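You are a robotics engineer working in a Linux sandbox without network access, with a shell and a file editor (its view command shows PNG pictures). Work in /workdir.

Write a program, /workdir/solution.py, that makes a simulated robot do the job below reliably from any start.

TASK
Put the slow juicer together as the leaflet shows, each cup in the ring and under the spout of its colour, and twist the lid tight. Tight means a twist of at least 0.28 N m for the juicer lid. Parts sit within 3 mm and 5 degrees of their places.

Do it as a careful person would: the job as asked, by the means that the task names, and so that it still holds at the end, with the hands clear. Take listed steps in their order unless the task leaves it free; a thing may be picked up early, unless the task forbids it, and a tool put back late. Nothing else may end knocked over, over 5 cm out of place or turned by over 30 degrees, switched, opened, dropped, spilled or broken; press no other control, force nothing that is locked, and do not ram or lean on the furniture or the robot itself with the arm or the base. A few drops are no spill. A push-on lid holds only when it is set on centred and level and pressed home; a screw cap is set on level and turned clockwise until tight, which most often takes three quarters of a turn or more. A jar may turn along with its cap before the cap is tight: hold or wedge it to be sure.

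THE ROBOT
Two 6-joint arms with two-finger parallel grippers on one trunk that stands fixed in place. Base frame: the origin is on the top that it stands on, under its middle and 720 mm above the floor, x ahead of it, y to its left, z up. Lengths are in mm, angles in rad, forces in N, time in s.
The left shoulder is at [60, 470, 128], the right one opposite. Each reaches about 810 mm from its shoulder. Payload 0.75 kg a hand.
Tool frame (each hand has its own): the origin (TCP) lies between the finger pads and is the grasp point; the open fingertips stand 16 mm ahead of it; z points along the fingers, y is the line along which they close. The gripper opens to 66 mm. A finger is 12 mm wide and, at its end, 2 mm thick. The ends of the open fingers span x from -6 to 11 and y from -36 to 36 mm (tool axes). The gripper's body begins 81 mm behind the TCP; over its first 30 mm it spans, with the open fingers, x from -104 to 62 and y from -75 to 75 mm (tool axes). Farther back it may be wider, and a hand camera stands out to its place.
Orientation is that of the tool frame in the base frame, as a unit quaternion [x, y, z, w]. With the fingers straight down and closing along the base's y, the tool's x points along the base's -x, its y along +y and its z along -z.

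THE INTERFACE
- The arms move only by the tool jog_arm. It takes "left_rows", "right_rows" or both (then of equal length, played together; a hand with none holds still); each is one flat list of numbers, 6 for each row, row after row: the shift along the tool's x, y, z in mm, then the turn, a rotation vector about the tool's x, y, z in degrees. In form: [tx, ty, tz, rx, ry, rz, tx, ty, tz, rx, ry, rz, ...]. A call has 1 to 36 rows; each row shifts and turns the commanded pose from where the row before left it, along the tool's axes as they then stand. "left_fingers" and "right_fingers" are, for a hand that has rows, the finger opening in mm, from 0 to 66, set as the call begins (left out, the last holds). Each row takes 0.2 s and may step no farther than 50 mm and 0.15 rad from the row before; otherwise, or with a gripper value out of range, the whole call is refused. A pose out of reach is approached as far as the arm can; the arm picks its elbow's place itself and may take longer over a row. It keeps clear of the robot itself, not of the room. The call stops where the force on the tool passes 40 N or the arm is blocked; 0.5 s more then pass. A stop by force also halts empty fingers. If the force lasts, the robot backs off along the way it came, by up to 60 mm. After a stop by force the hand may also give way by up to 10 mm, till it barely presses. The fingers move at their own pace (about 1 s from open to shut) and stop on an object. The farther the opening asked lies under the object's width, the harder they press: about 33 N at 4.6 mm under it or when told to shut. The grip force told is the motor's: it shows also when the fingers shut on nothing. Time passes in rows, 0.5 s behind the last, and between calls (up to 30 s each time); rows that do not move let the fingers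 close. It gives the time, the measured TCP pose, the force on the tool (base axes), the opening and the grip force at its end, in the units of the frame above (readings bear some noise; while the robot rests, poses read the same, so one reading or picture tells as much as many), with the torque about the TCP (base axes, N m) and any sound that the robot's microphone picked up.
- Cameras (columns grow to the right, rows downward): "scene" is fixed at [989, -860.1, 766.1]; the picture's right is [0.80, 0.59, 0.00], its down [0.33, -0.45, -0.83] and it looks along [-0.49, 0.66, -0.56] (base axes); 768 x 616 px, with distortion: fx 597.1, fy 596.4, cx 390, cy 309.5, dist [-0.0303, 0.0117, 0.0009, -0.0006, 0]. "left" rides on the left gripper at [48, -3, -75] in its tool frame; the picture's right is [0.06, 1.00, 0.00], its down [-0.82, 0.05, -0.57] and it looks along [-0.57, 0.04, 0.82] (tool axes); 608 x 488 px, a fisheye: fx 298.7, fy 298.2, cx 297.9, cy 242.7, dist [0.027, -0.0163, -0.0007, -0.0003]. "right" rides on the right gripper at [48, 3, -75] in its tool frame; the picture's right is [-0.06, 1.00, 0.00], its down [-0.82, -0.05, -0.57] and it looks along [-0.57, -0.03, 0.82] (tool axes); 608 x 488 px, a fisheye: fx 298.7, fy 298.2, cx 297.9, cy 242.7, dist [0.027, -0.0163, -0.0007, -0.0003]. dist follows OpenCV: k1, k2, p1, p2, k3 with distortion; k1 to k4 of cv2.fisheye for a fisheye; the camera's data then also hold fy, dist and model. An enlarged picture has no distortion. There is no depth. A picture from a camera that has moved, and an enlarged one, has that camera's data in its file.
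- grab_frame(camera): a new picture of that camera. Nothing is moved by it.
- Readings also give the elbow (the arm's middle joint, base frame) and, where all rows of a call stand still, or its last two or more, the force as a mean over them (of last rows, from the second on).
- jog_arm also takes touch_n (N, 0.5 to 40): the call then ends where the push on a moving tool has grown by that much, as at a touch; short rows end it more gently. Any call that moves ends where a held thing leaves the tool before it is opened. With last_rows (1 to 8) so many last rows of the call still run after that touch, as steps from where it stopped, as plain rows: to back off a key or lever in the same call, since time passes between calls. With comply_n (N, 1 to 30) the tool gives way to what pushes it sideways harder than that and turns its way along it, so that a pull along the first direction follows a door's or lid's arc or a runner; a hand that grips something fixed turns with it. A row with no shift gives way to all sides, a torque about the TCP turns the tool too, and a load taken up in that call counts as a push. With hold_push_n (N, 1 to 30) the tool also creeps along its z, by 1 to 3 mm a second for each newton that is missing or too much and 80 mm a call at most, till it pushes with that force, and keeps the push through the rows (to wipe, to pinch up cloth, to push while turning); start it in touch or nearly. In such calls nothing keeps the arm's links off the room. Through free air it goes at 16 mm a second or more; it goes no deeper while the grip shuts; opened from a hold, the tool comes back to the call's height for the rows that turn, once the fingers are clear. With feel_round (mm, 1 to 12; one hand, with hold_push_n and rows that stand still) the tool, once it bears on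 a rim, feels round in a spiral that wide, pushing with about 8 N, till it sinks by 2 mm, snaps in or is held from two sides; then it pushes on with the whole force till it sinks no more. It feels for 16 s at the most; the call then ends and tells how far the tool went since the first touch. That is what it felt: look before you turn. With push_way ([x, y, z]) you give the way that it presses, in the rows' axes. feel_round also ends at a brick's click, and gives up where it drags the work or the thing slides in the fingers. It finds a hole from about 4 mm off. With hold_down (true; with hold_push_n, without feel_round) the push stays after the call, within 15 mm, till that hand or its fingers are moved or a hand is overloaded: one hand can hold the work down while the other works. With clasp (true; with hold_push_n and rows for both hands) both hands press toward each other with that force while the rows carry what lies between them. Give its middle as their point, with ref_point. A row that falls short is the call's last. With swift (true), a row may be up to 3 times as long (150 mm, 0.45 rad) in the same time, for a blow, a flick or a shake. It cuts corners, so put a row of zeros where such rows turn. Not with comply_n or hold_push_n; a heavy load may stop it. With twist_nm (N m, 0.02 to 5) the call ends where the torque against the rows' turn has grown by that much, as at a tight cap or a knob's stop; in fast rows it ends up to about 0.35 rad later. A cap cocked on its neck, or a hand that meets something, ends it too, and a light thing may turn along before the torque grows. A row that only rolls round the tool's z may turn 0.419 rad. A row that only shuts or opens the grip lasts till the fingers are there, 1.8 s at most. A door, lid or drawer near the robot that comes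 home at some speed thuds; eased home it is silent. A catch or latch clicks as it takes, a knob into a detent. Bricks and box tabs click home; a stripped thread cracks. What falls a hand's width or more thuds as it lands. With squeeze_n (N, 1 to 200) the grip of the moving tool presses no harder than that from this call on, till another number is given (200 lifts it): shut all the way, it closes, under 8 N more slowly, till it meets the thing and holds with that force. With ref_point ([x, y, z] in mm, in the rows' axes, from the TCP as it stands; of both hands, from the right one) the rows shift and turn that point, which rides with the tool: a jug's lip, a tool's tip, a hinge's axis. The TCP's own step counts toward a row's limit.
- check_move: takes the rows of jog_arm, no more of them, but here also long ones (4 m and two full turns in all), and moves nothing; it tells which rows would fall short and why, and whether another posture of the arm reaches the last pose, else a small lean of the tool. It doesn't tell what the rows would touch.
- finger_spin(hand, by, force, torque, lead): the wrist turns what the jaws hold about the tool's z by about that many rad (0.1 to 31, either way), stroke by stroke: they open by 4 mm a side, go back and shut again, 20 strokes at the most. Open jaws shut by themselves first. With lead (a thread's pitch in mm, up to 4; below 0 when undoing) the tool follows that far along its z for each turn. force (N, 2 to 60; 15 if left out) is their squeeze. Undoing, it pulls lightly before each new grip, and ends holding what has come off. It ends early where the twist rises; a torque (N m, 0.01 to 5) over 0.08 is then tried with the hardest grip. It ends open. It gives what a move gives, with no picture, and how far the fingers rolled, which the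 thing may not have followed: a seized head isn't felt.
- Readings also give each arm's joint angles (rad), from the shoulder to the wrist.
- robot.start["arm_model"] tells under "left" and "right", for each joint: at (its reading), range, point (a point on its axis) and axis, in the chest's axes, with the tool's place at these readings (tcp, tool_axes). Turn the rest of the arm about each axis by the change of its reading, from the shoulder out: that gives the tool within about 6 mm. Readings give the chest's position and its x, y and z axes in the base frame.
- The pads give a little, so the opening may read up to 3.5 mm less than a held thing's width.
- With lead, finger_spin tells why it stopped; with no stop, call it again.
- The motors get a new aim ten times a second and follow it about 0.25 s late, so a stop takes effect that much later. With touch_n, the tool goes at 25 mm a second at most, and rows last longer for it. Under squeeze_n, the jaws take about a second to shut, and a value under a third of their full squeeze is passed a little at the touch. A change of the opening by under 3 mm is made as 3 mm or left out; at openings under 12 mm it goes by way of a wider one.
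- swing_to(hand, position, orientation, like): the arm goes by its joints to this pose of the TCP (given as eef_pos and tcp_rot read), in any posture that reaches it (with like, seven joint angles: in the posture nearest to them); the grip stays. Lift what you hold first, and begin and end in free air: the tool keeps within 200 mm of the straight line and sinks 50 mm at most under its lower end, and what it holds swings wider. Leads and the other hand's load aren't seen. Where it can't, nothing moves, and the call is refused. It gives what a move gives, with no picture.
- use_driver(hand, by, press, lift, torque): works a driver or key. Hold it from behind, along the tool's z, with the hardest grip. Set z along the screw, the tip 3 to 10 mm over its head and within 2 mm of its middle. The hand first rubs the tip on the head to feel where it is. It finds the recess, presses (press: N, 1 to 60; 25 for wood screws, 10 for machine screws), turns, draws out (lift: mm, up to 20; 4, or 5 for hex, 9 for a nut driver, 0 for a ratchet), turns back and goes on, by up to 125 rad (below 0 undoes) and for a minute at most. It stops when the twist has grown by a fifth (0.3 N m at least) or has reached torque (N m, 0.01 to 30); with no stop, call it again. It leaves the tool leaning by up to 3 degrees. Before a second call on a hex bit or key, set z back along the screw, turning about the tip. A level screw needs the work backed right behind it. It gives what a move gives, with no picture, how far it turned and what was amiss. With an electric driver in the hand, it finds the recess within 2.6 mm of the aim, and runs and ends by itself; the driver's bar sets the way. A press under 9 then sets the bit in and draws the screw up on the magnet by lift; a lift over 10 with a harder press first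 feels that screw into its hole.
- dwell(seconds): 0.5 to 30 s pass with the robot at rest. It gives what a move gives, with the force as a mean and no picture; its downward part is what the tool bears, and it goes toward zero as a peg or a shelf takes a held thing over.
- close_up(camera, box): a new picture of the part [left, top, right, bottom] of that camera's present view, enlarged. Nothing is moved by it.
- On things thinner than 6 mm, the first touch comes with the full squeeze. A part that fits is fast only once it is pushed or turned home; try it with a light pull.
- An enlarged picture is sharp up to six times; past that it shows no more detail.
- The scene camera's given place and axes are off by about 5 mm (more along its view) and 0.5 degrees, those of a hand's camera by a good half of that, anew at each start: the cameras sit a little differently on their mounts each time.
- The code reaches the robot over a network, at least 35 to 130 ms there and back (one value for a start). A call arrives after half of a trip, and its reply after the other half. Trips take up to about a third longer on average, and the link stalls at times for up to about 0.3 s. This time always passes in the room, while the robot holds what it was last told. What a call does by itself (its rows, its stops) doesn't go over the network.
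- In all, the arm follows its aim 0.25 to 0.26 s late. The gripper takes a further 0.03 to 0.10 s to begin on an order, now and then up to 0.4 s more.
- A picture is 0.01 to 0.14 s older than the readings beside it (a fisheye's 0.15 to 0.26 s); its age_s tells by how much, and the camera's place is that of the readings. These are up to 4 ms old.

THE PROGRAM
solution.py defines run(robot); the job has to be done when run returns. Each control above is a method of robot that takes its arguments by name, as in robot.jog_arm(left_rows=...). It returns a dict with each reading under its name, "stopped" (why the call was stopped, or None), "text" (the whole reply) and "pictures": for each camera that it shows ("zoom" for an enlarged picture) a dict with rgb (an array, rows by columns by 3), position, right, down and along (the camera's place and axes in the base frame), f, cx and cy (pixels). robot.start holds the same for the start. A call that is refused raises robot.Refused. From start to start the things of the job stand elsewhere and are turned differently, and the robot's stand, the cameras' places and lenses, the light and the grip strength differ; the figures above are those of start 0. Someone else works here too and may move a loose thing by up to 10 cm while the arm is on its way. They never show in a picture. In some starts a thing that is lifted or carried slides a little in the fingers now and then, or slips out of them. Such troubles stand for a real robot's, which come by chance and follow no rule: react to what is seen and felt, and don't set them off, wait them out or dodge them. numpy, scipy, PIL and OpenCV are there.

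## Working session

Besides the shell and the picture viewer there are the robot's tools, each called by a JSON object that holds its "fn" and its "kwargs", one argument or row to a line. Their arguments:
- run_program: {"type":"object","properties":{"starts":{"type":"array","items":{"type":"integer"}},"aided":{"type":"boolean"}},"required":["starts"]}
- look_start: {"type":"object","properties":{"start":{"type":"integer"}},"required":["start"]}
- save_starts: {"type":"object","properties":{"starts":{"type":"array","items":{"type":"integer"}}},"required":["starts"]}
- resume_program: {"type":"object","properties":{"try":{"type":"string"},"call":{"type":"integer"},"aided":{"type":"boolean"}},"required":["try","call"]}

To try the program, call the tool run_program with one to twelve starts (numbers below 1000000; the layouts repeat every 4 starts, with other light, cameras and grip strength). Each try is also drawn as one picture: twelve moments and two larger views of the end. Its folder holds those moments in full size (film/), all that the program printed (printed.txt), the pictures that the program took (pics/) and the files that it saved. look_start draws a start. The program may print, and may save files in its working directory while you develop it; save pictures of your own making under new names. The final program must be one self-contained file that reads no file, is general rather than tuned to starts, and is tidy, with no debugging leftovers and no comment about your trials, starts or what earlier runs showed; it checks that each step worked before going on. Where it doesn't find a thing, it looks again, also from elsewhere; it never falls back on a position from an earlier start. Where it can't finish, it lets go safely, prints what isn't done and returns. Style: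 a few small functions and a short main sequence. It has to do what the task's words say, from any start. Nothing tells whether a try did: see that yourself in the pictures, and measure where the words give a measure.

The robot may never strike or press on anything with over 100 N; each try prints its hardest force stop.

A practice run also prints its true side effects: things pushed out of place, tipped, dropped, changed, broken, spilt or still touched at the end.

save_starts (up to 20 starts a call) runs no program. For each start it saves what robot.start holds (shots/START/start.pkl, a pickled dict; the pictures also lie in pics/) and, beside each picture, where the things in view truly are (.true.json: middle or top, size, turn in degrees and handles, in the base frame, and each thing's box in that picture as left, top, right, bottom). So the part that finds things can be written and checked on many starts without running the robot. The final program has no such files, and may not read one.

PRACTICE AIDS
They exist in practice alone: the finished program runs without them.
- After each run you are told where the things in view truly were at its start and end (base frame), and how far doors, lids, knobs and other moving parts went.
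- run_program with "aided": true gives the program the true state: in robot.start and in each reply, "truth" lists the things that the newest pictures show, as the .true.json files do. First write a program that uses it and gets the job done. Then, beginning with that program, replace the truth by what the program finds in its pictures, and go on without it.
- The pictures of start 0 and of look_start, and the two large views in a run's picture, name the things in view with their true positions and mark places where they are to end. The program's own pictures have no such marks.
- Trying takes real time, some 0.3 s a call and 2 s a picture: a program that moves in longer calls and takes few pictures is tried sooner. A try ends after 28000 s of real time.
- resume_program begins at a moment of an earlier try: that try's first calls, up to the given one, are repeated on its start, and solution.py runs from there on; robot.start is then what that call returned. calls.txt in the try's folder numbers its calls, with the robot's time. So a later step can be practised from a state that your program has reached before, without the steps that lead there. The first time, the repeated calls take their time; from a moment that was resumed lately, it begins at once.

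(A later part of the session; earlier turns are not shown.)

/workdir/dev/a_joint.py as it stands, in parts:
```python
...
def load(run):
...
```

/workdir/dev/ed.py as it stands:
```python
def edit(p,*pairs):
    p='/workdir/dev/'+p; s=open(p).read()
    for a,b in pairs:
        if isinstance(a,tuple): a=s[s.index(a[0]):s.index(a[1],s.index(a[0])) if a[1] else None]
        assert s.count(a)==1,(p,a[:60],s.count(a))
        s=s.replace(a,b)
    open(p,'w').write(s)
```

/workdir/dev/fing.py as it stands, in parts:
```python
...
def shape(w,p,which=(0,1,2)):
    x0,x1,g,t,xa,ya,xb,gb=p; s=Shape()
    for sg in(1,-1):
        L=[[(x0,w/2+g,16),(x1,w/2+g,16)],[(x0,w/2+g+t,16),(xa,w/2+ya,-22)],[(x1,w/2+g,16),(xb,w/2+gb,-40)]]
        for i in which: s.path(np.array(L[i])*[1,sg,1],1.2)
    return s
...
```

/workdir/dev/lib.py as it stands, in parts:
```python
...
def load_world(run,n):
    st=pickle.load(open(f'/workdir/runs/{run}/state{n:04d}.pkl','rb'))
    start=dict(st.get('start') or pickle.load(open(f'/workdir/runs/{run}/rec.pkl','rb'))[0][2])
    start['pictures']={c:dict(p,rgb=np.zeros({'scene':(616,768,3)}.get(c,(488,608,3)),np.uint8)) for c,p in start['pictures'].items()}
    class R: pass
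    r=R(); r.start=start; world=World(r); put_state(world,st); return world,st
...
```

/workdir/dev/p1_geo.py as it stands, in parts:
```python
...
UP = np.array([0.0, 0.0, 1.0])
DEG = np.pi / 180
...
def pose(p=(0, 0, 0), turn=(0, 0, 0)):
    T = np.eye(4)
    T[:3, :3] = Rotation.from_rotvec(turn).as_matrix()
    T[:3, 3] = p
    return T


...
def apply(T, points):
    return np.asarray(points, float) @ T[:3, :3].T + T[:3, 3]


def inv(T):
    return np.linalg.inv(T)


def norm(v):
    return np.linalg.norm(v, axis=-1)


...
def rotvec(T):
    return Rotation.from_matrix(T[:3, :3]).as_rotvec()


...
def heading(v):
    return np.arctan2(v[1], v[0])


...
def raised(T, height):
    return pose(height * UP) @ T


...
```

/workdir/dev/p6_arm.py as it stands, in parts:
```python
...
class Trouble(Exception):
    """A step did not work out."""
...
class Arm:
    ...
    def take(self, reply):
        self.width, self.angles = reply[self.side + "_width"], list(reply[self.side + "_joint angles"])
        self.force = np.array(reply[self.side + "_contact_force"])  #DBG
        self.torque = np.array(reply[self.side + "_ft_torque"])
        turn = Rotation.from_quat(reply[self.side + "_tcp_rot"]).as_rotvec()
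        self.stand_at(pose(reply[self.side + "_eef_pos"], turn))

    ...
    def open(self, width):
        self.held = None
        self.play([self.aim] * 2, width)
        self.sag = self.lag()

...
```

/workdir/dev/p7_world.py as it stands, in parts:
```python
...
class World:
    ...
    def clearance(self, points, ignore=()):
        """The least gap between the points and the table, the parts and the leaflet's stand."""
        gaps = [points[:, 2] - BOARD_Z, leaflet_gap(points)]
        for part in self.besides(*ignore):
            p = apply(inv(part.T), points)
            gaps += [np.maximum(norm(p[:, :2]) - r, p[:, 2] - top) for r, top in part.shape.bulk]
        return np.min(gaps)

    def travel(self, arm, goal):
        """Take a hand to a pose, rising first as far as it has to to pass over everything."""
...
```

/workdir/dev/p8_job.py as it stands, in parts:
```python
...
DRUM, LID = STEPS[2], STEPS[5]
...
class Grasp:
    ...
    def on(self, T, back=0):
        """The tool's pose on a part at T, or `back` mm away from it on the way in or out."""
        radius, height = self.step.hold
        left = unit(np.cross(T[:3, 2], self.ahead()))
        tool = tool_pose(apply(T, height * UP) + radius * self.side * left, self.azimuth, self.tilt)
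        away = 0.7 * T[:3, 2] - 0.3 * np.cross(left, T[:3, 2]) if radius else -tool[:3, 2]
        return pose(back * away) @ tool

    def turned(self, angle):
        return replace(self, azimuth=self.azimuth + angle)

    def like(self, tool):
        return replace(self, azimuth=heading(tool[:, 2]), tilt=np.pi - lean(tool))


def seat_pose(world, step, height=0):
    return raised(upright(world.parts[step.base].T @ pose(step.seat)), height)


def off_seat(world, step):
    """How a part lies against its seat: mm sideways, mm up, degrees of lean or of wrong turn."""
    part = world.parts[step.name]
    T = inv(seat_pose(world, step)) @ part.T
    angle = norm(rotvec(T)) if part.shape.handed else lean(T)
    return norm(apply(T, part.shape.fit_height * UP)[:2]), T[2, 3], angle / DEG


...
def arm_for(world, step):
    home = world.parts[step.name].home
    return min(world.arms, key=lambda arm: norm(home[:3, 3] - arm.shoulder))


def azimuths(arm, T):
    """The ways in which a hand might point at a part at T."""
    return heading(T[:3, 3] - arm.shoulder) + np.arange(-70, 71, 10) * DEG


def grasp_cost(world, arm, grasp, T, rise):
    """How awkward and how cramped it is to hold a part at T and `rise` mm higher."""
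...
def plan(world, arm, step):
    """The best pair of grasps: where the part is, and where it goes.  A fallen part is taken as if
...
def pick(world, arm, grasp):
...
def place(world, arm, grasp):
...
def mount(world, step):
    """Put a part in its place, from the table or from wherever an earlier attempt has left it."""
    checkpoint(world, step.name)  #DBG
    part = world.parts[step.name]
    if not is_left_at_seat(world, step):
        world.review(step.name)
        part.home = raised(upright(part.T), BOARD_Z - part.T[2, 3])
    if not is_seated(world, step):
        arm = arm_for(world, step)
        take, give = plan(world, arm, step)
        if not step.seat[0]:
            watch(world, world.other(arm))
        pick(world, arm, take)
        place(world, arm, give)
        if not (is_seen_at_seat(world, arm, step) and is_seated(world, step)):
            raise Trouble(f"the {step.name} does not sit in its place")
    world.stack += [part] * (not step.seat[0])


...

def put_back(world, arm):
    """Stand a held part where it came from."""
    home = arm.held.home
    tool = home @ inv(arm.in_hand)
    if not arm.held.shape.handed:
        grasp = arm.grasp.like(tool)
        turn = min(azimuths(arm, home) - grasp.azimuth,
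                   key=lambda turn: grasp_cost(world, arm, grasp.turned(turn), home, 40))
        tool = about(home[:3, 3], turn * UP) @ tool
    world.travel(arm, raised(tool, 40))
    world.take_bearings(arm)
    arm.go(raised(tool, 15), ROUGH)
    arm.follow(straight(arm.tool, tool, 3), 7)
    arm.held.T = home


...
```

```bash
cd /workdir; cat dev/p4_fit.py dev/p5_find.py; cat dev/dbg.py dev/resume.py dev/lib.py dev/summ.sh
```

```text
# ---------------------------------------------------------------- pictures and model fitting

class View:
    """A picture with its camera's lens and pose (x right, y down, z along)."""

    def __init__(self, picture):
        self.T = np.eye(4)
        axes = np.column_stack([picture[k] for k in ("right", "down", "along")])
        self.T[:3, :3] = Rotation.from_matrix(axes).as_matrix()
        self.T[:3, 3] = picture["position"]
        self.focal = np.array([picture["f"], picture.get("fy", picture["f"])])
        self.middle = np.array([picture["cx"], picture["cy"]])
        self.model, self.dist = picture.get("model"), picture.get("dist")
        self.rgb = np.asarray(picture["rgb"])
        self.size = np.array(self.rgb.shape[1::-1])
        self.tone = np.log(self.rgb.astype(np.float32) + 40)      # brings out dark edges
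        self.blurs, self.maps = {}, {}

    def project(self, points):
        p = (np.asarray(points, float) - self.T[:3, 3]) @ self.T[:3, :3]
        if self.model == "fisheye":
            off = np.arctan2(norm(p[..., :2]), p[..., 2])
            bent = np.minimum(off, 1.5) ** 2
            flat = unit(p[..., :2]) * (off * np.polyval([*self.dist[::-1], 1], bent))[..., None]
            return self.middle + self.focal * flat
        flat = p[..., :2] / np.maximum(p[..., 2:], 1e-3)
        if self.dist is not None:
            k1, k2, p1, p2, k3 = self.dist
            x, y = flat[..., 0], flat[..., 1]
            rr = np.minimum(x * x + y * y, 2)
            skew = np.stack([2 * p1 * x * y + p2 * (rr + 2 * x * x),
                             p1 * (rr + 2 * y * y) + 2 * p2 * x * y], -1)
            flat = flat * np.polyval([k3, k2, k1, 1], rr)[..., None] + skew
        return self.middle + self.focal * flat

    def shows(self, pixels, margin=4):
        inside = ((pixels > margin) & (pixels < self.size - 1 - margin)).all(-1)
        if self.model == "fisheye":
            inside &= norm((pixels - self.middle) / self.focal) < 1.08
        return inside

    def sample(self, pixels, blur):
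        """Blurred tones at an array (a, b, 2) of pixels."""
        level = 2 ** (round(2 * np.log2(blur)) / 2)
        if level not in self.blurs:
            self.blurs[level] = cv2.GaussianBlur(self.tone, (0, 0), level)
        return cv2.remap(self.blurs[level], pixels.astype(np.float32), None, cv2.INTER_LINEAR,
                         borderMode=cv2.BORDER_REPLICATE)

    def edge_strength(self, pixels, normals, grain):
        """How clear an edge with these normals lies within `grain` pixels of the pixels."""
        scale = 2 ** (round(2 * np.log2(max(grain, 1))) / 2)
        if scale not in self.maps:
            small = cv2.resize(self.tone, None, None, 1 / scale, 1 / scale, cv2.INTER_AREA)
            du, dv = (cv2.Sobel(cv2.GaussianBlur(small, (0, 0), 0.7), -1, *order) / 6
                      for order in ((1, 0), (0, 1)))
            rises = [norm(du * np.cos(a) + dv * np.sin(a)) for a in np.arange(8, dtype="f") * np.pi / 8]
            maps = [np.maximum(rise - rises[k - 4], 0) for k, rise in enumerate(rises)]
            maps = [m / (m + 0.08) for m in maps]
            maps = [(m + cv2.dilate(m, np.ones((3, 3)))) / 2 - cv2.GaussianBlur(m, (0, 0), 4) for m in maps]
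            self.maps[scale] = np.pad(maps, ((0, 0), (1, 1), (1, 1)))
        maps = self.maps[scale]
        way = np.rint(heading(normals.T) * 8 / np.pi).astype(int) % 8
        cells = np.clip((pixels + 0.5) / scale + 1, 0, np.array(maps.shape[:0:-1]) - 1).astype(int)
        return maps[way, cells[..., 1], cells[..., 0]]


def visible_edges(view, body, others):
    """The body's edge points that the view shows: places, pixels and normals in the picture."""
    eye = view.T[:3, 3]
    points, tangents = body.shape.edges(apply(inv(body.T), eye))
    points, tangents = apply(body.T, points), tangents @ body.T[:3, :3].T
    keep = view.shows(view.project(points))
    for other in others:
        if keep.any():
            back = inv(other.T)
            keep[keep] = ~other.shape.hides(apply(back, points[keep]), apply(back, eye))
    points, tangents = points[keep], tangents[keep]
    pixels = view.project(points)
    along = unit(view.project(points + 0.1 * tangents) - pixels)
    return points, pixels, along[:, ::-1] * [1, -1]


class Freedom:
    """Views and bodies that may move as one: by `shift` mm, and by `turn` degrees about a pivot."""

    def __init__(self, members, pivot, shift, turn):
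        self.members, self.pivot = members, np.array(pivot, float)
        self.spread = np.r_[np.ones(3) * shift, np.ones(3) * turn * DEG]
        self.moved = np.zeros(6)

    def flow(self, view, body, points, lens):
        """How the body's points move in the picture, for each of the six ways to move."""
        sign = (body in self.members) - (view in self.members)
        turning = np.cross((points - self.pivot)[:, None], lens)
        return sign * np.concatenate([lens, turning], 2) * self.spread

    def move(self, amount):
        step = amount * self.spread
        for member in self.members:
            member.T = about(self.pivot, step[3:], step[:3]) @ member.T
        self.pivot, self.moved = self.pivot + step[:3], self.moved + amount


class Sighting:
    """A body's edges in a view; `zoom` is in pixels per mm, `flow` in pixels per freedom."""

    def __init__(self, view, body, others, freedoms):
        self.view, self.body = view, body
        points, self.pixels, self.normals = visible_edges(view, body, others)
        lens = np.stack([(view.project(points + 0.1 * axis) - self.pixels) / 0.1 for axis in np.eye(3)], 2)
        self.count = len(points)
        self.zoom = np.median(norm(lens)) if self.count else 0
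        self.flow = np.concatenate([lens[..., :0]] + [f.flow(view, body, points, lens) for f in freedoms], 2)

    def crossings(self, step):
        """Place (in steps) and strength of the picture's edges across each of the model's points."""
        ticks = np.arange(-9, 10)
        across = self.pixels[:, None] + self.normals[:, None] * step * ticks[:, None]
        along = (self.normals[:, ::-1] * [1, -1])[:, None] * max(step, 1.5)
        tone = sum(self.view.sample(across + k * along, max(0.7 * step, 0.7)) for k in (-1, 0, 1)) / 3
        rise = norm(tone[:, 2:] - tone[:, :-2]) * max(1, 1 / step)
        rise /= rise + 0.08
        low, mid, high = rise[:, :-2], rise[:, 1:-1], rise[:, 2:]
        top = (mid > low) & (mid >= high) & (mid > 0.2)
        return ticks[2:-2] + top * 0.5 * (high - low) / np.maximum(2 * mid - low - high, 1e-6), top * mid

    def match(self):
        """The share of the model's points that lie on an edge; nan if it is out of sight."""
        if self.count < 24:
            return np.nan
        place, strength = self.crossings(max(self.zoom / 8, 0.5))
        return np.mean((strength * (abs(place) < 2)).max(1) > 0.25)

    def is_rough(self):
        """Whether the points lie on a fine pattern, such as the strainer's mesh, where any edge fits."""
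        if self.count < 24:
            return False
        fine, coarse = (self.view.sample(self.pixels[None], max(mm * self.zoom, 0.7)) for mm in (0.3, 1.5))
        return np.median(norm(fine - coarse)) > 0.08


def search(sightings, moved, grain, rng):
    """The best of many random moves, drawn ever closer round the best ones so far."""
    picks = [rng.permutation(s.count)[:int(5 * s.count ** 0.5)] for s in sightings]
    flow = np.concatenate([s.flow[pick] / s.zoom / grain for s, pick in zip(sightings, picks)])
    cover = np.linalg.inv(np.eye(len(moved)) + np.einsum("nia,nib->ab", flow, flow) / len(flow) / 150)
    best = 0 * moved
    for draws in (3000, 1000, 700, 700, 700):
        tries = best + rng.standard_normal((draws, len(best))) @ np.linalg.cholesky(cover).T
        tries[0] = best
        score = sum(s.view.edge_strength(s.pixels[pick] + np.tensordot(tries, s.flow[pick], (1, 2)),
                                         s.normals[pick], grain * s.zoom).sum(1)
                    for s, pick in zip(sightings, picks))
        elite = tries[np.argsort(0.002 * ((tries + moved) ** 2).sum(1) - score / len(flow))[:25]]
        best = elite[0]
        cover = 0.6 * (elite - best).T @ (elite - best) / len(elite) + 0.1 * cover
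    return best


def settle(sightings, moved, grain):
    """Least squares on the edges near the model's, in a window that narrows."""
    steps = [max(grain * s.zoom, 0.5) for s in sightings]
    place, strength = map(np.concatenate, zip(*(s.crossings(step) for s, step in zip(sightings, steps))))
    slopes = np.concatenate([np.einsum("ni,nia->na", s.normals, s.flow) / step
                             for s, step in zip(sightings, steps)])
    amount = 0 * moved
    for width in (2, 2, 1.5, 1.5, 1.2, 1.2):
        miss = place - (slopes @ amount)[:, None]
        share = strength ** 2 * np.exp(-0.5 * (miss / width) ** 2)
        share /= (share.sum(1, keepdims=True) + 0.1) * (3 * width) ** 2
        matrix = np.eye(len(amount)) + slopes.T @ (slopes * share.sum(1, keepdims=True))
        amount = amount + np.linalg.solve(matrix, slopes.T @ (share * miss).sum(1) - moved - amount)
    return amount


def grade(views, bodies, others):
    """Each body's match in each view, and one score for them all."""
    sightings = [Sighting(view, body, bodies + others, []) for view in views for body in bodies]
    match = np.array([s.match() for s in sightings])
    score = np.nan_to_num(match - 0.4) @ np.sqrt([s.count for s in sightings])
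    return match.reshape(len(views), -1), score


def fit(views, bodies, others, freedoms, reach, tries=1):
    """Move the freedoms till the bodies' edges lie on the pictures', from up to `reach` mm off.

    `others` only hide edges.  Returns the grade of the fit."""
    def move(method, *details):
        sightings = [Sighting(view, body, bodies + others, freedoms) for view in views for body in bodies]
        sightings = [s for s in sightings if s.count > 2 and s.flow.any()]
        if sightings:
            amount = method(sightings, np.concatenate([f.moved for f in freedoms]), *details)
            for freedom, part in zip(freedoms, amount.reshape(-1, 6)):
                freedom.move(part)

    movers = freedoms + [member for f in freedoms for member in f.members]
    start, results = [dict(vars(thing)) for thing in movers], []
    for seed in range(tries):
        for thing, state in zip(movers, start):
            vars(thing).update(state)
        for grain in reach / 16 / 2 ** np.arange(6):
            if grain > 0.3:
                move(search, grain, np.random.default_rng(seed))
            if grain > 0.15:
                move(settle, 0.8 * grain)
        for _ in range(2):
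            move(settle, 0.125)
        results.append((*grade(views, bodies, others), [dict(vars(thing)) for thing in movers]))
    match, score, states = max(results, key=itemgetter(1))
    for thing, state in zip(movers, states):
        vars(thing).update(state)
    return match, score


# ---------------------------------------------------------------- searching a picture for a part

WORK_AREA = ((230, 730), (-640, 640))


def edge_maps(view, blur):
    """Edge strength across each of 8 directions, less what all directions have in common."""
    tone = cv2.GaussianBlur(np.log(view.rgb.astype(np.float32) + 40), (0, 0), blur)
    du, dv = (cv2.Sobel(tone, -1, *order) * blur / 4 for order in ((1, 0), (0, 1)))
    rises = [norm(du * np.cos(a) + dv * np.sin(a)) for a in np.arange(8, dtype="f") * np.pi / 8]
    maps = [np.maximum(rise - rises[k - 4], 0) for k, rise in enumerate(rises)]
    maps = [m / (m + 0.08) for m in maps]
    return np.array([cv2.dilate(m, np.ones((2 * round(blur) + 1,) * 2)) -
                     cv2.GaussianBlur(m, (0, 0), 6 * blur) for m in maps])


def lookup(view, table, points, *lead):
    """The entries of a picture-shaped table at the points' pixels; 0 outside the picture."""
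    pixels = view.project(points)
    u, v = np.moveaxis(np.clip(np.rint(pixels), 0, view.size - 1).astype(int), -1, 0)
    return table[(*lead, v, u)] * view.shows(pixels, 1)


def colour_score(view, body, others=()):
    """How well the body's orange and grey spots agree with the picture, from -1 to 1."""
    red, blue = view.rgb[..., 0].astype(float), view.rgb[..., 2].astype(float)
    warmth = np.clip(((red - blue) / (red + blue + 20) - 0.22) * 5, -1, 1)
    spots = apply(body.T, np.r_[body.shape.orange, body.shape.grey])
    signs = np.r_[np.ones(len(body.shape.orange)), -np.ones(len(body.shape.grey))]
    for other in [body, *others]:
        back = inv(other.T)
        signs *= ~other.shape.veil.hides(apply(back, spots), apply(back, view.T[:3, 3]))
    return lookup(view, warmth, spots) @ signs / max(abs(signs).sum(), 6)


def both_ways(T):
    return T, T @ pose(turn=np.pi * UP)


def scores(view, maps, body, shifts):
    """How well the body's edges match the picture when it is shifted by each of the shifts."""
    points, _, normals = visible_edges(view, body, [body])
    if len(points) < 20:
        return np.zeros(len(shifts))
    some = slice(None, None, len(points) // 150 + 1)
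    bins = np.rint(np.arctan2(normals[some, 1], normals[some, 0]) * 8 / np.pi).astype(int) % 8
    return lookup(view, maps, points[some] + shifts[:, None], bins).mean(1)


def candidates(view, mask, shape, z, tilt, is_free, count=6):
    """The likeliest poses of a shape that rests at height z on a free place, leaning by `tilt`."""
    rest = Body(shape, pose(turn=(0, tilt, 0)) @ pose(-shape.height / 2 * UP))
    pixel = norm(np.r_[np.mean(WORK_AREA, axis=1), z] - view.T[:3, 3]) / view.focal[0]
    maps = mask * edge_maps(view, max(0.7, (2 if tilt else 1.1) / pixel))

    def turned(place, step):
        return [pose(place, yaw * UP) @ rest.T for yaw in np.arange(0, 360, step) * DEG]

    tile = box(np.arange(-39, 40, 3), np.arange(-39, 40, 3), [0])
    fine = box(np.arange(-3, 4, 1.5), np.arange(-3, 4, 1.5), [0])
    centres = box(*(np.arange(low + 39, high + 40, 81) for low, high in WORK_AREA), [z - rest.foot()])
    places = (centres[:, None] + tile).reshape(-1, 3)
    rough = np.ravel([np.max([scores(view, maps, Body(shape, T), tile)
                              for T in turned(centre, 10 if tilt else 360)], 0) for centre in centres])
    rough[~is_free(places)], found = -1, []
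    for _ in range(3 * count):
        place = places[rough.argmax()]
        rough[norm(places - place) < 12] = -1
        poses = turned(place, 5 if tilt or shape.handed else 360)
        score = np.array([scores(view, maps, Body(shape, T), fine) for T in poses])
        way, shift = np.unravel_index(score.argmax(), score.shape)
        T = pose(fine[shift]) @ poses[way]
        found.append((score.max() + 0.1 * max(colour_score(view, Body(shape, W)) for W in both_ways(T)), T))
    return [T for _, T in sorted(found, key=lambda option: -option[0])[:count]]




# ---- development only
import pickle, time, os, traceback
np.set_printoptions(precision=1,suppress=True,linewidth=220)
_LOOKS=[]; _LOG=[None]; _REC=[]; _ROB=[None]
def note(*a):
    if _LOG[0] is None: _LOG[0]=open('log.txt','w')
    r=_ROB[0]
    print(f"[{r.n if r else 0}|{r.t if r else 0:.0f}]",*[f"{x:.2f}" if isinstance(x,(float,np.floating)) else x for x in a],file=_LOG[0],flush=True)
def show(world,views,bodies,others,match,rides,freedoms,good,score):
    r=_ROB[0]; ims=[]
    for v in views.values():
        im=cv2.cvtColor(v.rgb,cv2.COLOR_RGB2BGR); k=512/im.shape[0]; im=cv2.resize(im,None,fx=k,fy=k,interpolation=cv2.INTER_AREA)[:512]
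        for i,b in enumerate(bodies):
            for p in (visible_edges(v,b,list(bodies)+list(others))[1]+.5)*k-.5: cv2.circle(im,(int(p[0]*16),int(p[1]*16)),14,(255,0,255) if i==0 else (0,255,0),-1,cv2.LINE_AA,4)
        ims.append(im)
    cv2.putText(ims[0],str(r.n),(5,25),0,0.9,(0,255,255),2)
    name=f'look{r.n:04d}'
    while os.path.exists(name+'.jpg'): name+='b'
    cv2.imwrite(name+'.jpg',np.hstack(ims),[1,88])
    b=bodies[0]; t=r.truth.get(b.name); m=r.truth.get('motor')
    pc=lambda x:'--' if np.isnan(x) else f'{x*99:.0f}'
    note(' look' if good else ' BADLOOK',b.name,f'{score:.1f}','|'.join((a.side[0] if a else 's')+':'+pc(row[0])+'/'+','.join(pc(x) for x in row[1:] if not np.isnan(x)) for a,row in zip(views,match)),
         *[np.round([norm((f.moved*f.spread)[:3]),norm((f.moved*f.spread)[3:])/DEG],1) for f in [*rides,*freedoms]],
         *(['est',np.r_[apply(b.T,[0,0,b.shape.height/2])[:2]-world.parts['motor'].T[:2,3],b.T[2,3],lean(b.T)/DEG],'TRUE',np.r_[np.subtract(t['centre'][:2],m['centre'][:2]),t['foot_top_z'][0],t.get('tilt',0)]] if t and m and 'motor' in world.parts else []))
def snapshot(world):
    return dict(parts={n:p.T for n,p in world.parts.items()},homes={n:p.home for n,p in world.parts.items()},stack=[p.name for p in world.stack],scene=world.scene.T,
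            arms=[{k:v for k,v in vars(a).items() if k not in('robot','held','grasp')}|{'held':a.held and a.held.name,'grasp':a.grasp and vars(a.grasp)|{'step':a.grasp.step.name}} for a in world.arms])
def checkpoint(world,tag,**more):
    r=_ROB[0]; note('CHECKPOINT',tag,r.n)
    pickle.dump(snapshot(world)|more|{'start':bare(r.start)},open(f'state{r.n:04d}.pkl','wb'))
_look=World.look
def look(world,views,bodies,loose=(),**kw):
    r=_ROB[0]; keys=list(views.values())
    _LOOKS.append(snapshot(world)|dict(n=r.n,kw={'key':2*('enough' in kw and bool(loose))+99*(not loose)},bodies=[b.name for b in bodies],loose=[([keys.index(m) if m in keys else m.name for m in g[0]],*g[1:]) for g in loose],
        views={a and a.side:dict(T=v.T,focal=v.focal,middle=v.middle,model=v.model,dist=v.dist,n=v.n) for a,v in views.items()},truth=dict(r.truth)))
    return _look(world,views,bodies,loose,**kw)
World.look=look
_view=World.view
def view(world,*a):
    v=_view(world,*a); v.n=_ROB[0].n; return v
World.view=view
def restore(robot,blob):
    import base64,zlib
    start,st=pickle.loads(zlib.decompress(base64.b64decode(blob)))
    for p in start['pictures'].values(): p['rgb']=np.zeros(p['rgb'],np.uint8)
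    robot.start=start; robot.n=st['n']; world=World(robot)
    world.parts={n:Body(SHAPES[n],T,n) for n,T in st['parts'].items()}; world.stack=[world.parts[n] for n in st['stack']]; world.scene.T=st['scene']; world.surveyed=View(dict(start['pictures']['scene'],rgb=cv2.imdecode(np.frombuffer(st['survey'],np.uint8),1)[...,::-1]))
    for a,d in zip(world.arms,st['arms']): 
        vars(a).update(d); a.held=world.parts.get(d['held']); a.grasp=mkgrasp(d.get('grasp'))
        if 'sag' not in d: a.sag=a.lag()
    for n,T in st.get('homes',{}).items(): world.parts[n].home=T
    return world,st
def mkgrasp(g): return g and Grasp(**g|{'step':[s for s in STEPS if s.name==g['step']][0]})
class Spy:
    def __init__(s,r): s.r=r; s.start=r.start; s.Refused=r.Refused; s.n=0; s.t=0; s.truth={}; s.keep('start',{},r.start)
    def keep(s,k,a,o):
        s.t=o.get('time_s',s.t)
        for t in o.get('truth') or []: s.truth[t['name'].replace('juicer ','')]=t
        _REC.append((k,a,{x:({c:{y:z for y,z in p.items() if y!='rgb'} for c,p in v.items()} if x=='pictures' else v) for x,v in o.items()}))
    def __getattr__(s,k):
        def f(**a):
            o=getattr(s.r,k)(**a); s.n+=1; s.keep(k,a,o)
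            if o.get('stopped'): note('STOPPED',o['stopped'])
            extra=[l for l in o['text'].split('\n') if l and not l.startswith(('left_','right_','chest','time_s','left joints','right joints','taken','truth','stops so far')) and 'times; it has' not in l and l!=o.get('stopped')]
            if extra: note('TEXT',str(extra)[:400])
            return o
        return f
_run=run
def run(robot):
    _ROB[0]=Spy(robot)
    try: _run(_ROB[0])
    except Exception as e: note('EXC',traceback.format_exc()); print('EXC',repr(e)[:150])
    finally: pickle.dump(_REC,open('rec.pkl','wb')); pickle.dump(_LOOKS,open('looks.pkl','wb')); note('cpu',time.process_time())
def bare(o): return {x:({c:{y:z for y,z in p.items() if y!='rgb'} for c,p in v.items()} if x=='pictures' else v) for x,v in o.items()}
"""resume.py RUN N MAIN: build solution.py that restores state N of that run and calls go(world, st) from MAIN."""
import sys,pickle,zlib,base64,glob,os,py_compile
run,n,main=sys.argv[1],int(sys.argv[2]),sys.argv[3]
d='/workdir/runs/'+run
st=pickle.load(open(f'{d}/state{n:04d}.pkl','rb')); st['n']=n
s=run.split('start')[1].split('_')[0]
rec=pickle.load(open(d+'/rec.pkl','rb'))
start=st.get('start') or rec[0][2]
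import numpy as np
start=dict(start); start.pop('truth',None); start['pictures']={c:dict(p,rgb={'scene':(616,768,3)}.get(c,(488,608,3))) for c,p in start['pictures'].items()}
import cv2
first=sorted(glob.glob(f'/workdir/runs/*_start{s}/pics/000_scene.png'))[0] if len(sys.argv)<5 else None
if len(sys.argv)>4:
    d0='/workdir/runs/'+sys.argv[4]; first=[f for f in sorted(glob.glob(d0+'/pics/*scene*.png')) if '/000_' not in f][0]
st['survey']=cv2.imencode('.png',cv2.imread(first))[1].tobytes(); print(first)
blob=base64.b64encode(zlib.compress(pickle.dumps((start,st)))).decode()
src=''.join(open(f).read() for f in sorted(glob.glob('/workdir/dev/p[1-9]_*.py')))+open('/workdir/dev/'+main).read()
src+=f'\nBLOB={blob!r}\ndef run(robot):\n    go(*restore(robot,BLOB))\n'+open('/workdir/dev/dbg.py').read()
open('/workdir/solution.py','w').write(src); py_compile.compile('/workdir/solution.py',doraise=True); print('built',len(src))
import glob,pickle,sys,time,json
sys.path.insert(0,'/workdir/dev')
for f in sorted(glob.glob('/workdir/dev/p[1-8]*.py')): exec(compile(open(f).read(),f,'exec'))
from mont import mont
def note(*a): print(*[f"{x:.2f}" if isinstance(x,(float,np.floating)) else x for x in a])
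def show(*a): pass
np.set_printoptions(precision=2,suppress=True,linewidth=200)
def overlay(view,bodies,others=(),crop=None,col=(0,255,0),scale=1):
    im=cv2.cvtColor(view.rgb,cv2.COLOR_RGB2BGR).copy()
    if scale!=1: im=cv2.resize(im,None,fx=scale,fy=scale,interpolation=cv2.INTER_CUBIC)
    allp=[]
    for b in bodies:
        _,px,_=visible_edges(view,b,list(bodies)+list(others)); px=(px+.5)*scale-.5; allp.append(px)
        for p in px: cv2.circle(im,(int(round(p[0]*16)),int(round(p[1]*16))),16,col,-1,cv2.LINE_AA,4)
    if crop:
        p=np.concatenate(allp); c=(p.min(0)+p.max(0))/2; h=max((np.ptp(p[:,0]))/1.25,np.ptp(p[:,1]))/2*crop
        s=614/(2*h)
        im=cv2.warpAffine(im,np.array([[s,0,384-s*c[0]],[0,s,307-s*c[1]]]),(768,614),flags=cv2.INTER_LINEAR)
    return im
def nm(t): return t['name'].replace('juicer ','')
def truth_pose(t): return pose([*t['centre'][:2],t['foot_top_z'][0]],UP*t['yaw']*DEG)

def pics(run):
    """call number -> picture dict with rgb"""
    rec=pickle.load(open(f'/workdir/runs/{run}/rec.pkl','rb'))
    files=sorted((f for f in glob.glob(f'/workdir/runs/{run}/pics/*.png') if '/000_' not in f),key=lambda f:int(f.split('/')[-1].split('_')[0]))
    calls=[n for n,(k,a,o) in enumerate(rec) if n and o.get('pictures')]
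    return rec,dict(zip(calls,files))
def pic(rec,files,n):
    p=dict(list(rec[n][2]['pictures'].values())[0]); p['rgb']=cv2.imread(files[n])[...,::-1].copy(); return p

def mkview(d):
    v=View.__new__(View); v.T=d['T'].copy(); v.focal,v.middle,v.model,v.dist=d['focal'],d['middle'],d['model'],d['dist']
    v.rgb=cv2.imread(d['file'])[...,::-1].copy(); v.size=np.array(v.rgb.shape[1::-1]); v.blurs={}; v.maps={}; v.tone=np.log(v.rgb.astype('f')+40); return v
def looks(run): return {l['n']:l for l in pickle.load(open(f'/workdir/tmp/looks_{run}.pkl','rb'))}
def load_world(run,n):
    st=pickle.load(open(f'/workdir/runs/{run}/state{n:04d}.pkl','rb'))
    start=dict(st.get('start') or pickle.load(open(f'/workdir/runs/{run}/rec.pkl','rb'))[0][2])
    start['pictures']={c:dict(p,rgb=np.zeros({'scene':(616,768,3)}.get(c,(488,608,3)),np.uint8)) for c,p in start['pictures'].items()}
    class R: pass
    r=R(); r.start=start; world=World(r); put_state(world,st); return world,st
def put_state(world,st):
    world.parts={n:Body(SHAPES[n],T.copy(),n) for n,T in st['parts'].items()}; world.stack=[world.parts[n] for n in st['stack']]; world.scene.T=st['scene']
    for a,d in zip(world.arms,st['arms']): vars(a).update(d); a.held=world.parts.get(d['held'])
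def rd(o,side): return pose(o[side+'_eef_pos'],Rotation.from_quat(o[side+'_tcp_rot']).as_rotvec())
def df(a,b): return np.r_[a[:3,3]-b[:3,3],rotvec(a@inv(b))/DEG]
#!/bin/bash
# short summary of runs with prefix
for d in /workdir/runs/$1_start*; do echo "== $(basename $d) $(tail -1 $d/log.txt) badlooks $(grep -c BADLOOK $d/log.txt) linedup $(grep -c 'lined up' $d/log.txt) strokes $(grep -c '\] stroke' $d/log.txt) mingap $(grep -o 'gap [-0-9.]*' $d/log.txt | cut -d' ' -f2 | sort -n | head -1)"; grep 'TROUBLE\|TEXT\|STOPPED\|Error\|Trouble:\|Refused:' $d/log.txt | grep -v 'torque grew' | cut -c1-${2:-200} | head -${3:-8}; done
```

```bash
cd /workdir; ls runs | tail -15; ls runs/035_start57 | grep state | tr '\n' ' '; grep -n 'PLAN\|TROUBLE\|CHECKPOINT\|travel' runs/035_start57/log.txt | sed -n 10,70p | cut -c1-170; ls shots | head -30
```

```text
034_start45
034_start46
034_start47
035_start48
035_start49
035_start50
035_start51
035_start52
035_start53
035_start54
035_start55
035_start56
035_start57
035_start58
035_start59
state0022.pkl state0047.pkl state0063.pkl state0096.pkl state0108.pkl state0130.pkl state0139.pkl state0170.pkl state0185.pkl state0215.pkl state0230.pkl state0252.pkl state0266.pkl state0287.pkl state0302.pkl state0328.pkl 67:[65|66] travel left gap 28 up 0.00 0.00 q [-0.1 -0.   1.8 -0.2  0.8  0.3] 0
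79:[80|82] travel left gap 28 up 80.00 54.09 q [-0.7  0.5  1.2 -0.3  1.1  0.6] 0
94:[96|103] CHECKPOINT lined up pulp cup 96
110:[108|112] CHECKPOINT drum 108
112:[109|112] PLAN drum 0.69 right 56.41 45.94 42.00 -1
113:[110|114] travel left gap 28 up 0.00 0.00 q [-0.9 -0.1  1.6 -0.   0.8  0. ] 0
116:[114|120] travel right gap 28 up 20.00 0.00 q [-0.2 -0.   2.   0.8  1.  -1.5] 0
125:[129|135] travel right gap 28 up 180.00 12.62 q [ 0.7  0.3  1.1 -0.   1.  -0. ] 0.04
127:[130|140] TROUBLE stopped in row 13 (right hand): the held thing left the tool; the commanded pose is now the measured one
128:[130|140] CHECKPOINT trouble 130
129:[133|144] travel right gap 28 up 25.55 40.00 q [ 0.  -0.4  1.6  0.   1.7  0. ] 0.01
131:[135|148] travel left gap 28 up 0.00 0.00 q [ 0.  -0.4  1.6  0.   1.7  0. ] 0.01
135:[139|154] CHECKPOINT drum 139
139:[143|154] PLAN drum 5.93 right 56.99 -36.92 46.00 -1
140:[144|160] travel left gap 28 up 0.00 0.00 q [-0.9 -0.1  1.6 -0.   0.8  0. ] 0
143:[148|166] travel right gap 28 up 0.00 0.00 q [-0.6  0.7  0.9  0.8  1.6 -1.6] 0.67
164:[170|190] travel right gap -27.76 up 0.00 0.00 q [ 1.1  0.7  0.5 -0.9  2.   1.4] 2.76
165:[170|190] TROUBLE the right hand has no clear way
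166:[170|190] CHECKPOINT trouble 170
167:[170|190] travel right gap 28 up 20.00 0.00 q [-0.5  0.7  1.1  0.8  1.3 -1.7] 0.01
171:[179|206] travel right gap 28 up 20.00 0.00 q [ 0.  -0.4  1.6  0.   1.7  0. ] 0.01
173:[181|211] travel left gap 28 up 0.00 0.00 q [ 0.  -0.4  1.6  0.   1.7  0. ] 0.01
177:[185|216] CHECKPOINT drum 185
179:[186|216] PLAN drum 6.07 right 56.91 -36.92 46.00 -1
180:[187|219] travel left gap 28 up 0.00 0.00 q [-0.9 -0.1  1.6 -0.   0.8  0. ] 0
183:[191|226] travel right gap 28 up 0.00 0.00 q [-0.6  0.7  0.8  0.8  1.6 -1.5] 0.77
205:[215|252] travel right gap -26.19 up 0.00 0.00 q [ 1.1  0.7  0.5 -0.9  2.   1.4] 3.00
206:[215|252] TROUBLE the right hand has no clear way
207:[215|252] CHECKPOINT trouble 215
208:[215|252] travel right gap 28 up 20.00 0.00 q [-0.5  0.6  1.2  0.8  1.2 -1.7] 0
212:[224|267] travel right gap 28 up 20.00 0.00 q [ 0.  -0.4  1.6  0.   1.7  0. ] 0.01
214:[226|272] travel left gap 28 up 0.00 0.00 q [ 0.  -0.4  1.6  0.   1.7  0. ] 0.01
218:[230|277] CHECKPOINT drum 230
220:[231|277] PLAN drum 6.08 right 56.81 -36.67 46.00 -1
221:[232|280] travel left gap 28 up 0.00 0.00 q [-0.9 -0.1  1.6 -0.   0.8  0. ] 0
224:[236|287] travel right gap 28 up 0.00 0.00 q [-0.6  0.7  0.8  0.8  1.6 -1.5] 0.84
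234:[252|304] travel right gap -33.09 up 0.00 0.00 q [ 1.1  0.7  0.5 -0.8  2.   1.4] 2.78
235:[252|304] TROUBLE the right hand has no clear way
236:[252|304] CHECKPOINT trouble 252
237:[252|304] travel right gap 28 up 20.00 0.00 q [-0.5  0.7  1.1  0.8  1.3 -1.7] 0.02
240:[260|316] travel right gap 28 up 20.00 0.00 q [ 0.  -0.4  1.6  0.   1.7  0. ] 0.01
242:[262|321] travel left gap 28 up 0.00 0.00 q [ 0.  -0.4  1.6  0.   1.7  0. ] 0.01
246:[266|326] CHECKPOINT drum 266
248:[267|326] PLAN drum 6.58 right 57.00 -37.87 46.00 -1
249:[268|329] travel left gap 28 up 0.00 0.00 q [-0.9 -0.1  1.6 -0.   0.8  0. ] 0
252:[272|336] travel right gap 28 up 0.00 0.00 q [-0.6  0.7  0.8  0.8  1.6 -1.5] 0.82
263:[287|352] travel right gap -26.64 up 0.00 0.00 q [ 1.1  0.7  0.5 -0.9  2.1  1.5] 3.12
264:[287|352] TROUBLE the right hand has no clear way
265:[287|352] CHECKPOINT trouble 287
266:[287|352] travel right gap 28 up 20.00 0.00 q [-0.5  0.6  1.2  0.8  1.2 -1.7] 0
270:[296|367] travel right gap 28 up 20.00 0.00 q [ 0.  -0.4  1.6  0.   1.7  0. ] 0.01
272:[298|372] travel left gap 28 up 0.00 0.00 q [ 0.  -0.4  1.6  0.   1.7  0. ] 0.01
276:[302|377] CHECKPOINT drum 302
278:[303|377] PLAN drum 6.21 right 56.89 -36.79 46.00 -1
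279:[304|380] travel left gap 28 up 0.00 0.00 q [-0.9 -0.1  1.6 -0.   0.8  0. ] 0
282:[308|387] travel right gap 28 up 0.00 0.00 q [-0.6  0.7  0.8  0.8  1.6 -1.5] 0.89
299:[328|409] travel right gap -33.23 up 0.00 0.00 q [ 1.1  0.7  0.5 -0.8  2.   1.4] 2.82
300:[328|409] TROUBLE the right hand has no clear way
301:[328|409] CHECKPOINT trouble 328
302:[328|409] travel right gap 28 up 20.00 0.00 q [-0.5  0.7  1.1  0.8  1.3 -1.7] 0.03
306:[337|424] travel right gap 28 up 20.00 0.00 q [ 0.  -0.4  1.6  0.   1.7  0. ] 0.01
0
1
10
11
12
13
14
15
16
17
18
19
2
3
4
5
6
7
8
9
```

```bash
cd /workdir; grep -h 'PLAN' runs/03[45]_start*/log.txt | awk '{print $(NF-6),$(NF-5)}' | sort -k1,1 -k2,2n | awk '{a[$1]=a[$1]" "$2} END{for(k in a) print k, a[k]}'; cat dev/ed.py; python3 - <<'E'
import json,glob
for s in range(4):
    f=glob.glob(f'/workdir/shots/{s}/pics/*scene*.true.json')[0]
    t=json.load(open(f)); t=t if isinstance(t,list) else t.get('things',t)
    print(s,[(x['name'].replace('juicer ',''),[round(v) for v in x.get('centre',[0,0])[:2]],round(x.get('yaw',0)),x.get('size') if 'board' in x['name'] or 'mat' in x['name'] else '') for x in t])
E
```

```text
drum  0.61 0.64 0.64 0.64 0.64 0.66 0.68 0.68 0.68 0.68 0.69 0.70 0.71 0.72 0.72 0.72 0.73 0.73 0.94 0.99 1.02 1.06 1.13 1.18 1.32 5.93 6.07 6.08 6.21 6.58
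strainer  0.82 0.95 0.97 1.21 1.26 1.29 1.30 1.32 1.35 1.36 1.41 1.42 1.43 1.54 1.57 1.59 1.60 1.62 1.64 1.64 1.65 1.66 1.67 1.68 1.72 1.76 1.84
lid  0.93 0.94 0.94 0.96 0.96 0.96 0.96 1.00 1.01 1.03 1.03 1.03 1.04 1.04 1.06 1.06 1.07 1.09 1.10 1.12 1.13 1.14 1.14 1.31
auger  0.72 0.72 0.72 0.73 0.74 0.75 0.75 0.75 0.76 0.78 0.79 0.81 0.81 0.82 0.82 0.83 0.89 0.89 0.90 0.91 1.47 1.59 1.67 1.76 1.91 1.98 8.11 8.18
cup  0.34 0.34 0.35 0.36 0.36 0.36 0.36 0.36 0.36 0.36 0.36 0.36 0.37 0.37 0.37 0.37 0.37 0.37 0.37 0.37 0.37 0.38 0.38 0.38 0.38 0.39 0.39 0.39 0.39 0.39 0.40 0.40 0.40 0.41 0.41 0.43 0.44 0.44 0.45 0.45 0.46 0.46 0.47 0.48 0.58 0.59 0.64 0.66 0.81 1.34
pusher  1.13 1.17 1.19 1.23 1.24 1.28 1.29 1.34 1.34 1.36 1.37 1.38 1.39 1.39 1.42 1.43 1.45 1.48 1.48 1.52 1.53 1.54 1.55 1.64 1.80
def edit(p,*pairs):
    p='/workdir/dev/'+p; s=open(p).read()
    for a,b in pairs:
        if isinstance(a,tuple): a=s[s.index(a[0]):s.index(a[1],s.index(a[0])) if a[1] else None]
        assert s.count(a)==1,(p,a[:60],s.count(a))
        s=s.replace(a,b)
    open(p,'w').write(s)
0 [('motor', [470, -50], 89, ''), ('juice cup', [537, -410], 90, ''), ('pulp cup', [548, 354], 99, ''), ('drum', [399, -340], 90, ''), ('strainer', [560, 215], 99, ''), ('auger', [537, -280], 90, ''), ('pusher', [416, 168], 99, ''), ('lid', [407, 308], 99, ''), ('leaflet', [187, -25], 95, ''), ('grey draining board', [477, 264], 99, [260.0, 280.0, 8.0]), ('white draining board', [459, -340], 90, [260.0, 280.0, 8.0])]
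1 [('motor', [469, -45], 86, ''), ('juice cup', [572, -418], 97, ''), ('pulp cup', [537, 378], 90, ''), ('drum', [426, -366], 97, ''), ('strainer', [528, 238], 90, ''), ('auger', [556, -289], 97, ''), ('pusher', [378, 214], 90, ''), ('lid', [390, 354], 90, ''), ('leaflet', [173, -33], 92, ''), ('grey draining board', [453, 300], 90, [260.0, 280.0, 8.0]), ('white draining board', [486, -358], 97, [260.0, 280.0, 8.0])]
2 [('motor', [500, -16], 81, ''), ('juice cup', [556, -403], 93, ''), ('pulp cup', [542, 398], 90, ''), ('drum', [415, -340], 93, ''), ('strainer', [532, 258], 90, ''), ('auger', [550, -273], 93, ''), ('pusher', [382, 234], 90, ''), ('lid', [395, 374], 90, ''), ('grey draining board', [457, 320], 90, [260.0, 280.0, 8.0]), ('white draining board', [475, -337], 93, [260.0, 280.0, 8.0]), ('leaflet', [164, -14], 91, '')]
3 [('motor', [469, -45], 88, ''), ('juice cup', [553, -410], 90, ''), ('pulp cup', [561, 362], 81, ''), ('drum', [415, -340], 90, ''), ('strainer', [529, 226], 81, ''), ('auger', [553, -280], 90, ''), ('pusher', [378, 227], 81, ''), ('lid', [413, 363], 81, ''), ('grey draining board', [465, 299], 81, [260.0, 280.0, 8.0]), ('white draining board', [475, -340], 90, [260.0, 280.0, 8.0]), ('leaflet', [169, -58], 86, '')]
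```

View /workdir/start0/pics/000_scene.png

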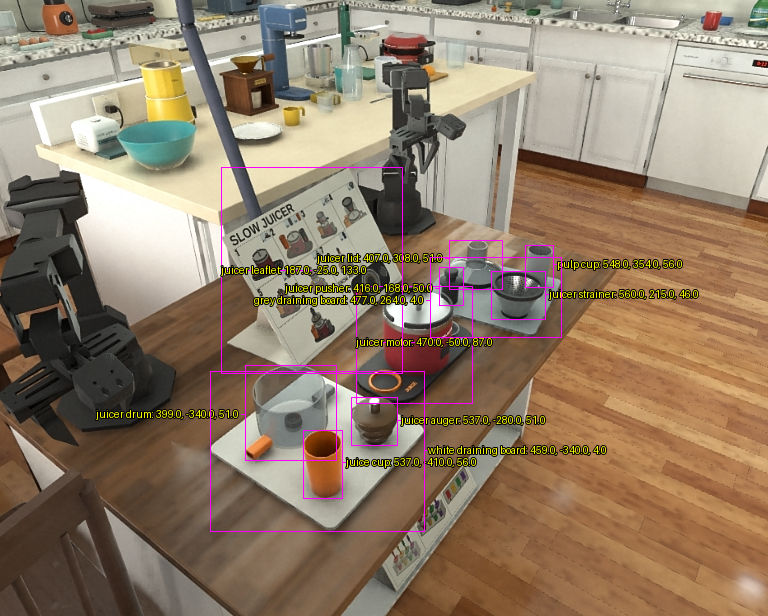

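```bash
cd /workdir
python3 - <<'E'
exec(open('dev/ed.py').read())
edit('p8_job.py',
(('def put_back(world, arm):','    world.travel(arm, raised(tool, 40))'),
'''def put_back(world, arm):
    """Stand a held part where it came from; the drum is turned there as its seat wants it."""
    part, seat = arm.held, seat_pose(world, arm.grasp.step)
    grasp = arm.grasp.like(part.home @ inv(arm.in_hand))

    def cost(turn):
        T = part.home @ pose(turn=turn * UP)
        gap = world.clearance(apply(raised(T, 20), part.shape.points), [part])
        return (grasp_cost(world, arm, grasp.turned(turn), T, 40)
                + part.shape.handed * (2 * norm(rotvec(inv(seat) @ T)) + max(0, 3 - gap / 5) ** 2))

    part.home = part.home @ pose(turn=min(azimuths(arm, part.home) - grasp.azimuth, key=cost) * UP)
    tool = part.home @ inv(arm.in_hand)
'''),
('    arm.held.T = home\n','    part.T = part.home\n'),
)
E
cat > dev/t_turn.py <<'E'
exec(open('/workdir/dev/lib.py').read())
def note(*a): pass
world,st=load_world('035_start57',139)
d=world.parts['drum']; step=DRUM
seat=seat_pose(world,step)
for xy in [(426,-366),(565,-585),(330,-450),(420,-560),(350,-250)]:
    row=[]
    for dy in range(-180,180,30):
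        d.T=d.home=pose((*xy,8),(heading(seat[:,0])+dy*DEG)*UP)
        arm=arm_for(world,step); take,give=plan(world,arm,step)
        row.append(f"{dy}:{grasp_cost(world,arm,take,d.T,80):.1f}/{grasp_cost(world,arm,give,seat,80):.1f}")
    print(xy,*row)
E
time python3 dev/t_turn.py
```

```text
(426, -366) -180:0.6/2.3 -150:0.6/0.3 -120:0.3/0.1 -90:0.2/0.0 -60:0.1/0.1 -30:0.2/0.1 0:0.1/0.0 30:0.2/0.0 60:0.4/0.0 90:0.4/0.3 120:0.4/2.9 150:0.6/19.5
(565, -585) -180:0.4/0.5 -150:0.2/0.1 -120:0.2/0.0 -90:0.0/0.0 -60:0.1/0.1 -30:0.0/0.0 0:0.2/0.0 30:0.2/0.1 60:0.4/0.5 90:1.5/2.5 120:1.7/20.3 150:1.5/2.6
(330, -450) -180:0.4/0.8 -150:0.4/0.1 -120:0.4/0.0 -90:0.1/0.0 -60:0.0/0.0 -30:0.0/0.0 0:0.1/0.0 30:0.3/0.0 60:0.4/0.1 90:0.4/0.6 120:0.4/8.1 150:0.4/11.0
(420, -560) -180:0.4/0.3 -150:0.4/0.0 -120:0.2/0.0 -90:0.1/0.0 -60:0.2/0.1 -30:0.1/0.0 0:0.2/0.0 30:0.4/0.0 60:0.4/0.3 90:0.4/2.9 120:0.4/19.6 150:0.4/2.3
(350, -250) -180:0.4/13.5 -150:0.4/1.1 -120:0.4/0.1 -90:0.4/0.0 -60:0.2/0.0 -30:0.1/0.0 0:0.0/0.0 30:0.1/0.0 60:0.3/0.0 90:0.4/0.1 120:0.4/0.5 150:0.4/6.6
real	0m8.946s
user	0m8.863s
sys	0m0.125s
```

```bash
cd /workdir; python3 - <<'E'
exec(open('dev/ed.py').read())
edit('p8_job.py',
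('''        pick(world, arm, take)
        place(world, arm, give)
''','''        pick(world, arm, take)
        if part.shape.handed and off_seat(world, step)[2] > 55:
            raise Trouble(f"the {step.name} has to be turned on the table first")
        place(world, arm, give)
'''))
E
cat > dev/t_turn.py <<'E'
exec(open('/workdir/dev/lib.py').read())
def note(*a): pass
world,st=load_world('035_start57',139)
d=world.parts['drum']; step=DRUM
seat=seat_pose(world,step)
world.travel=lambda *a:None; world.take_bearings=lambda *a:None
for a in world.arms: a.go=a.follow=lambda *a,**k:None
for xy in [(426,-366),(565,-585),(330,-450),(420,-560),(350,-250),(620,-450),(350,500)]:
    row=[]
    for dy in range(-180,180,30):
        d.T=d.home=pose((*xy,8),(heading(seat[:,0])+dy*DEG)*UP)
        hist=[]
        for n in range(4):
            arm=arm_for(world,step); take,give=plan(world,arm,step)
            if off_seat(world,step)[2]<=55: break
            arm.held,arm.grasp,arm.in_hand=d,take,inv(take.on(d.T))@d.T
            put_back(world,arm); arm.held=None
            hist.append(round(off_seat(world,step)[2]))
        row.append(f"{dy}:{hist}{grasp_cost(world,arm,give,seat,80):.1f}".replace(' ',''))
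    print(xy,*row)
E
time python3 dev/t_turn.py
```

```text
(426, -366) -180:[80,0]0.0 -150:[10]0.0 -120:[0]0.0 -90:[0]0.0 -60:[0]0.0 -30:[]0.1 0:[]0.0 30:[]0.0 60:[0]0.0 90:[10]0.0 120:[0]0.0 150:[80,0]0.0
(565, -585) -180:[50]0.0 -150:[30]0.0 -120:[0]0.0 -90:[0]0.0 -60:[0]0.0 -30:[]0.0 0:[]0.0 30:[]0.1 60:[20]0.1 90:[10]0.0 120:[0]0.0 150:[70,0]0.0
(330, -450) -180:[40]0.0 -150:[10]0.0 -120:[0]0.0 -90:[0]0.0 -60:[0]0.0 -30:[]0.0 0:[]0.0 30:[]0.0 60:[0]0.0 90:[10]0.0 120:[0]0.0 150:[70,0]0.0
(420, -560) -180:[40]0.0 -150:[10]0.0 -120:[0]0.0 -90:[0]0.0 -60:[20]0.0 -30:[]0.0 0:[]0.0 30:[]0.0 60:[0]0.0 90:[10]0.0 120:[100,0]0.0 150:[70,0]0.0
(350, -250) -180:[40]0.0 -150:[10]0.1 -120:[0]0.0 -90:[20]0.0 -60:[30]0.0 -30:[]0.0 0:[]0.0 30:[]0.0 60:[10]0.0 90:[10]0.1 120:[10]0.0 150:[30]0.0
(620, -450) -180:[50]0.1 -150:[40]0.1 -120:[10]0.0 -90:[0]0.0 -60:[0]0.0 -30:[]0.0 0:[]0.0 30:[]0.1 60:[10]0.0 90:[0]0.0 120:[0]0.0 150:[70,0]0.0
(350, 500) -180:[50]0.8 -150:[70,30]0.8 -120:[60,30]0.8 -90:[30]0.8 -60:[30]0.8 -30:[]0.8 0:[]0.8 30:[]0.8 60:[30]0.8 90:[30]0.8 120:[20]0.8 150:[50]0.8
real	0m22.255s
user	0m22.420s
sys	0m0.031s
```

{"fn": "save_starts", "kwargs": {
  "starts": [57,48]
}}

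```text
shots/57: start.pkl, pics/000_scene.true.json, pics/000_right.true.json, pics/000_left.true.json
shots/48: start.pkl, pics/000_scene.true.json, pics/000_right.true.json, pics/000_left.true.json
```

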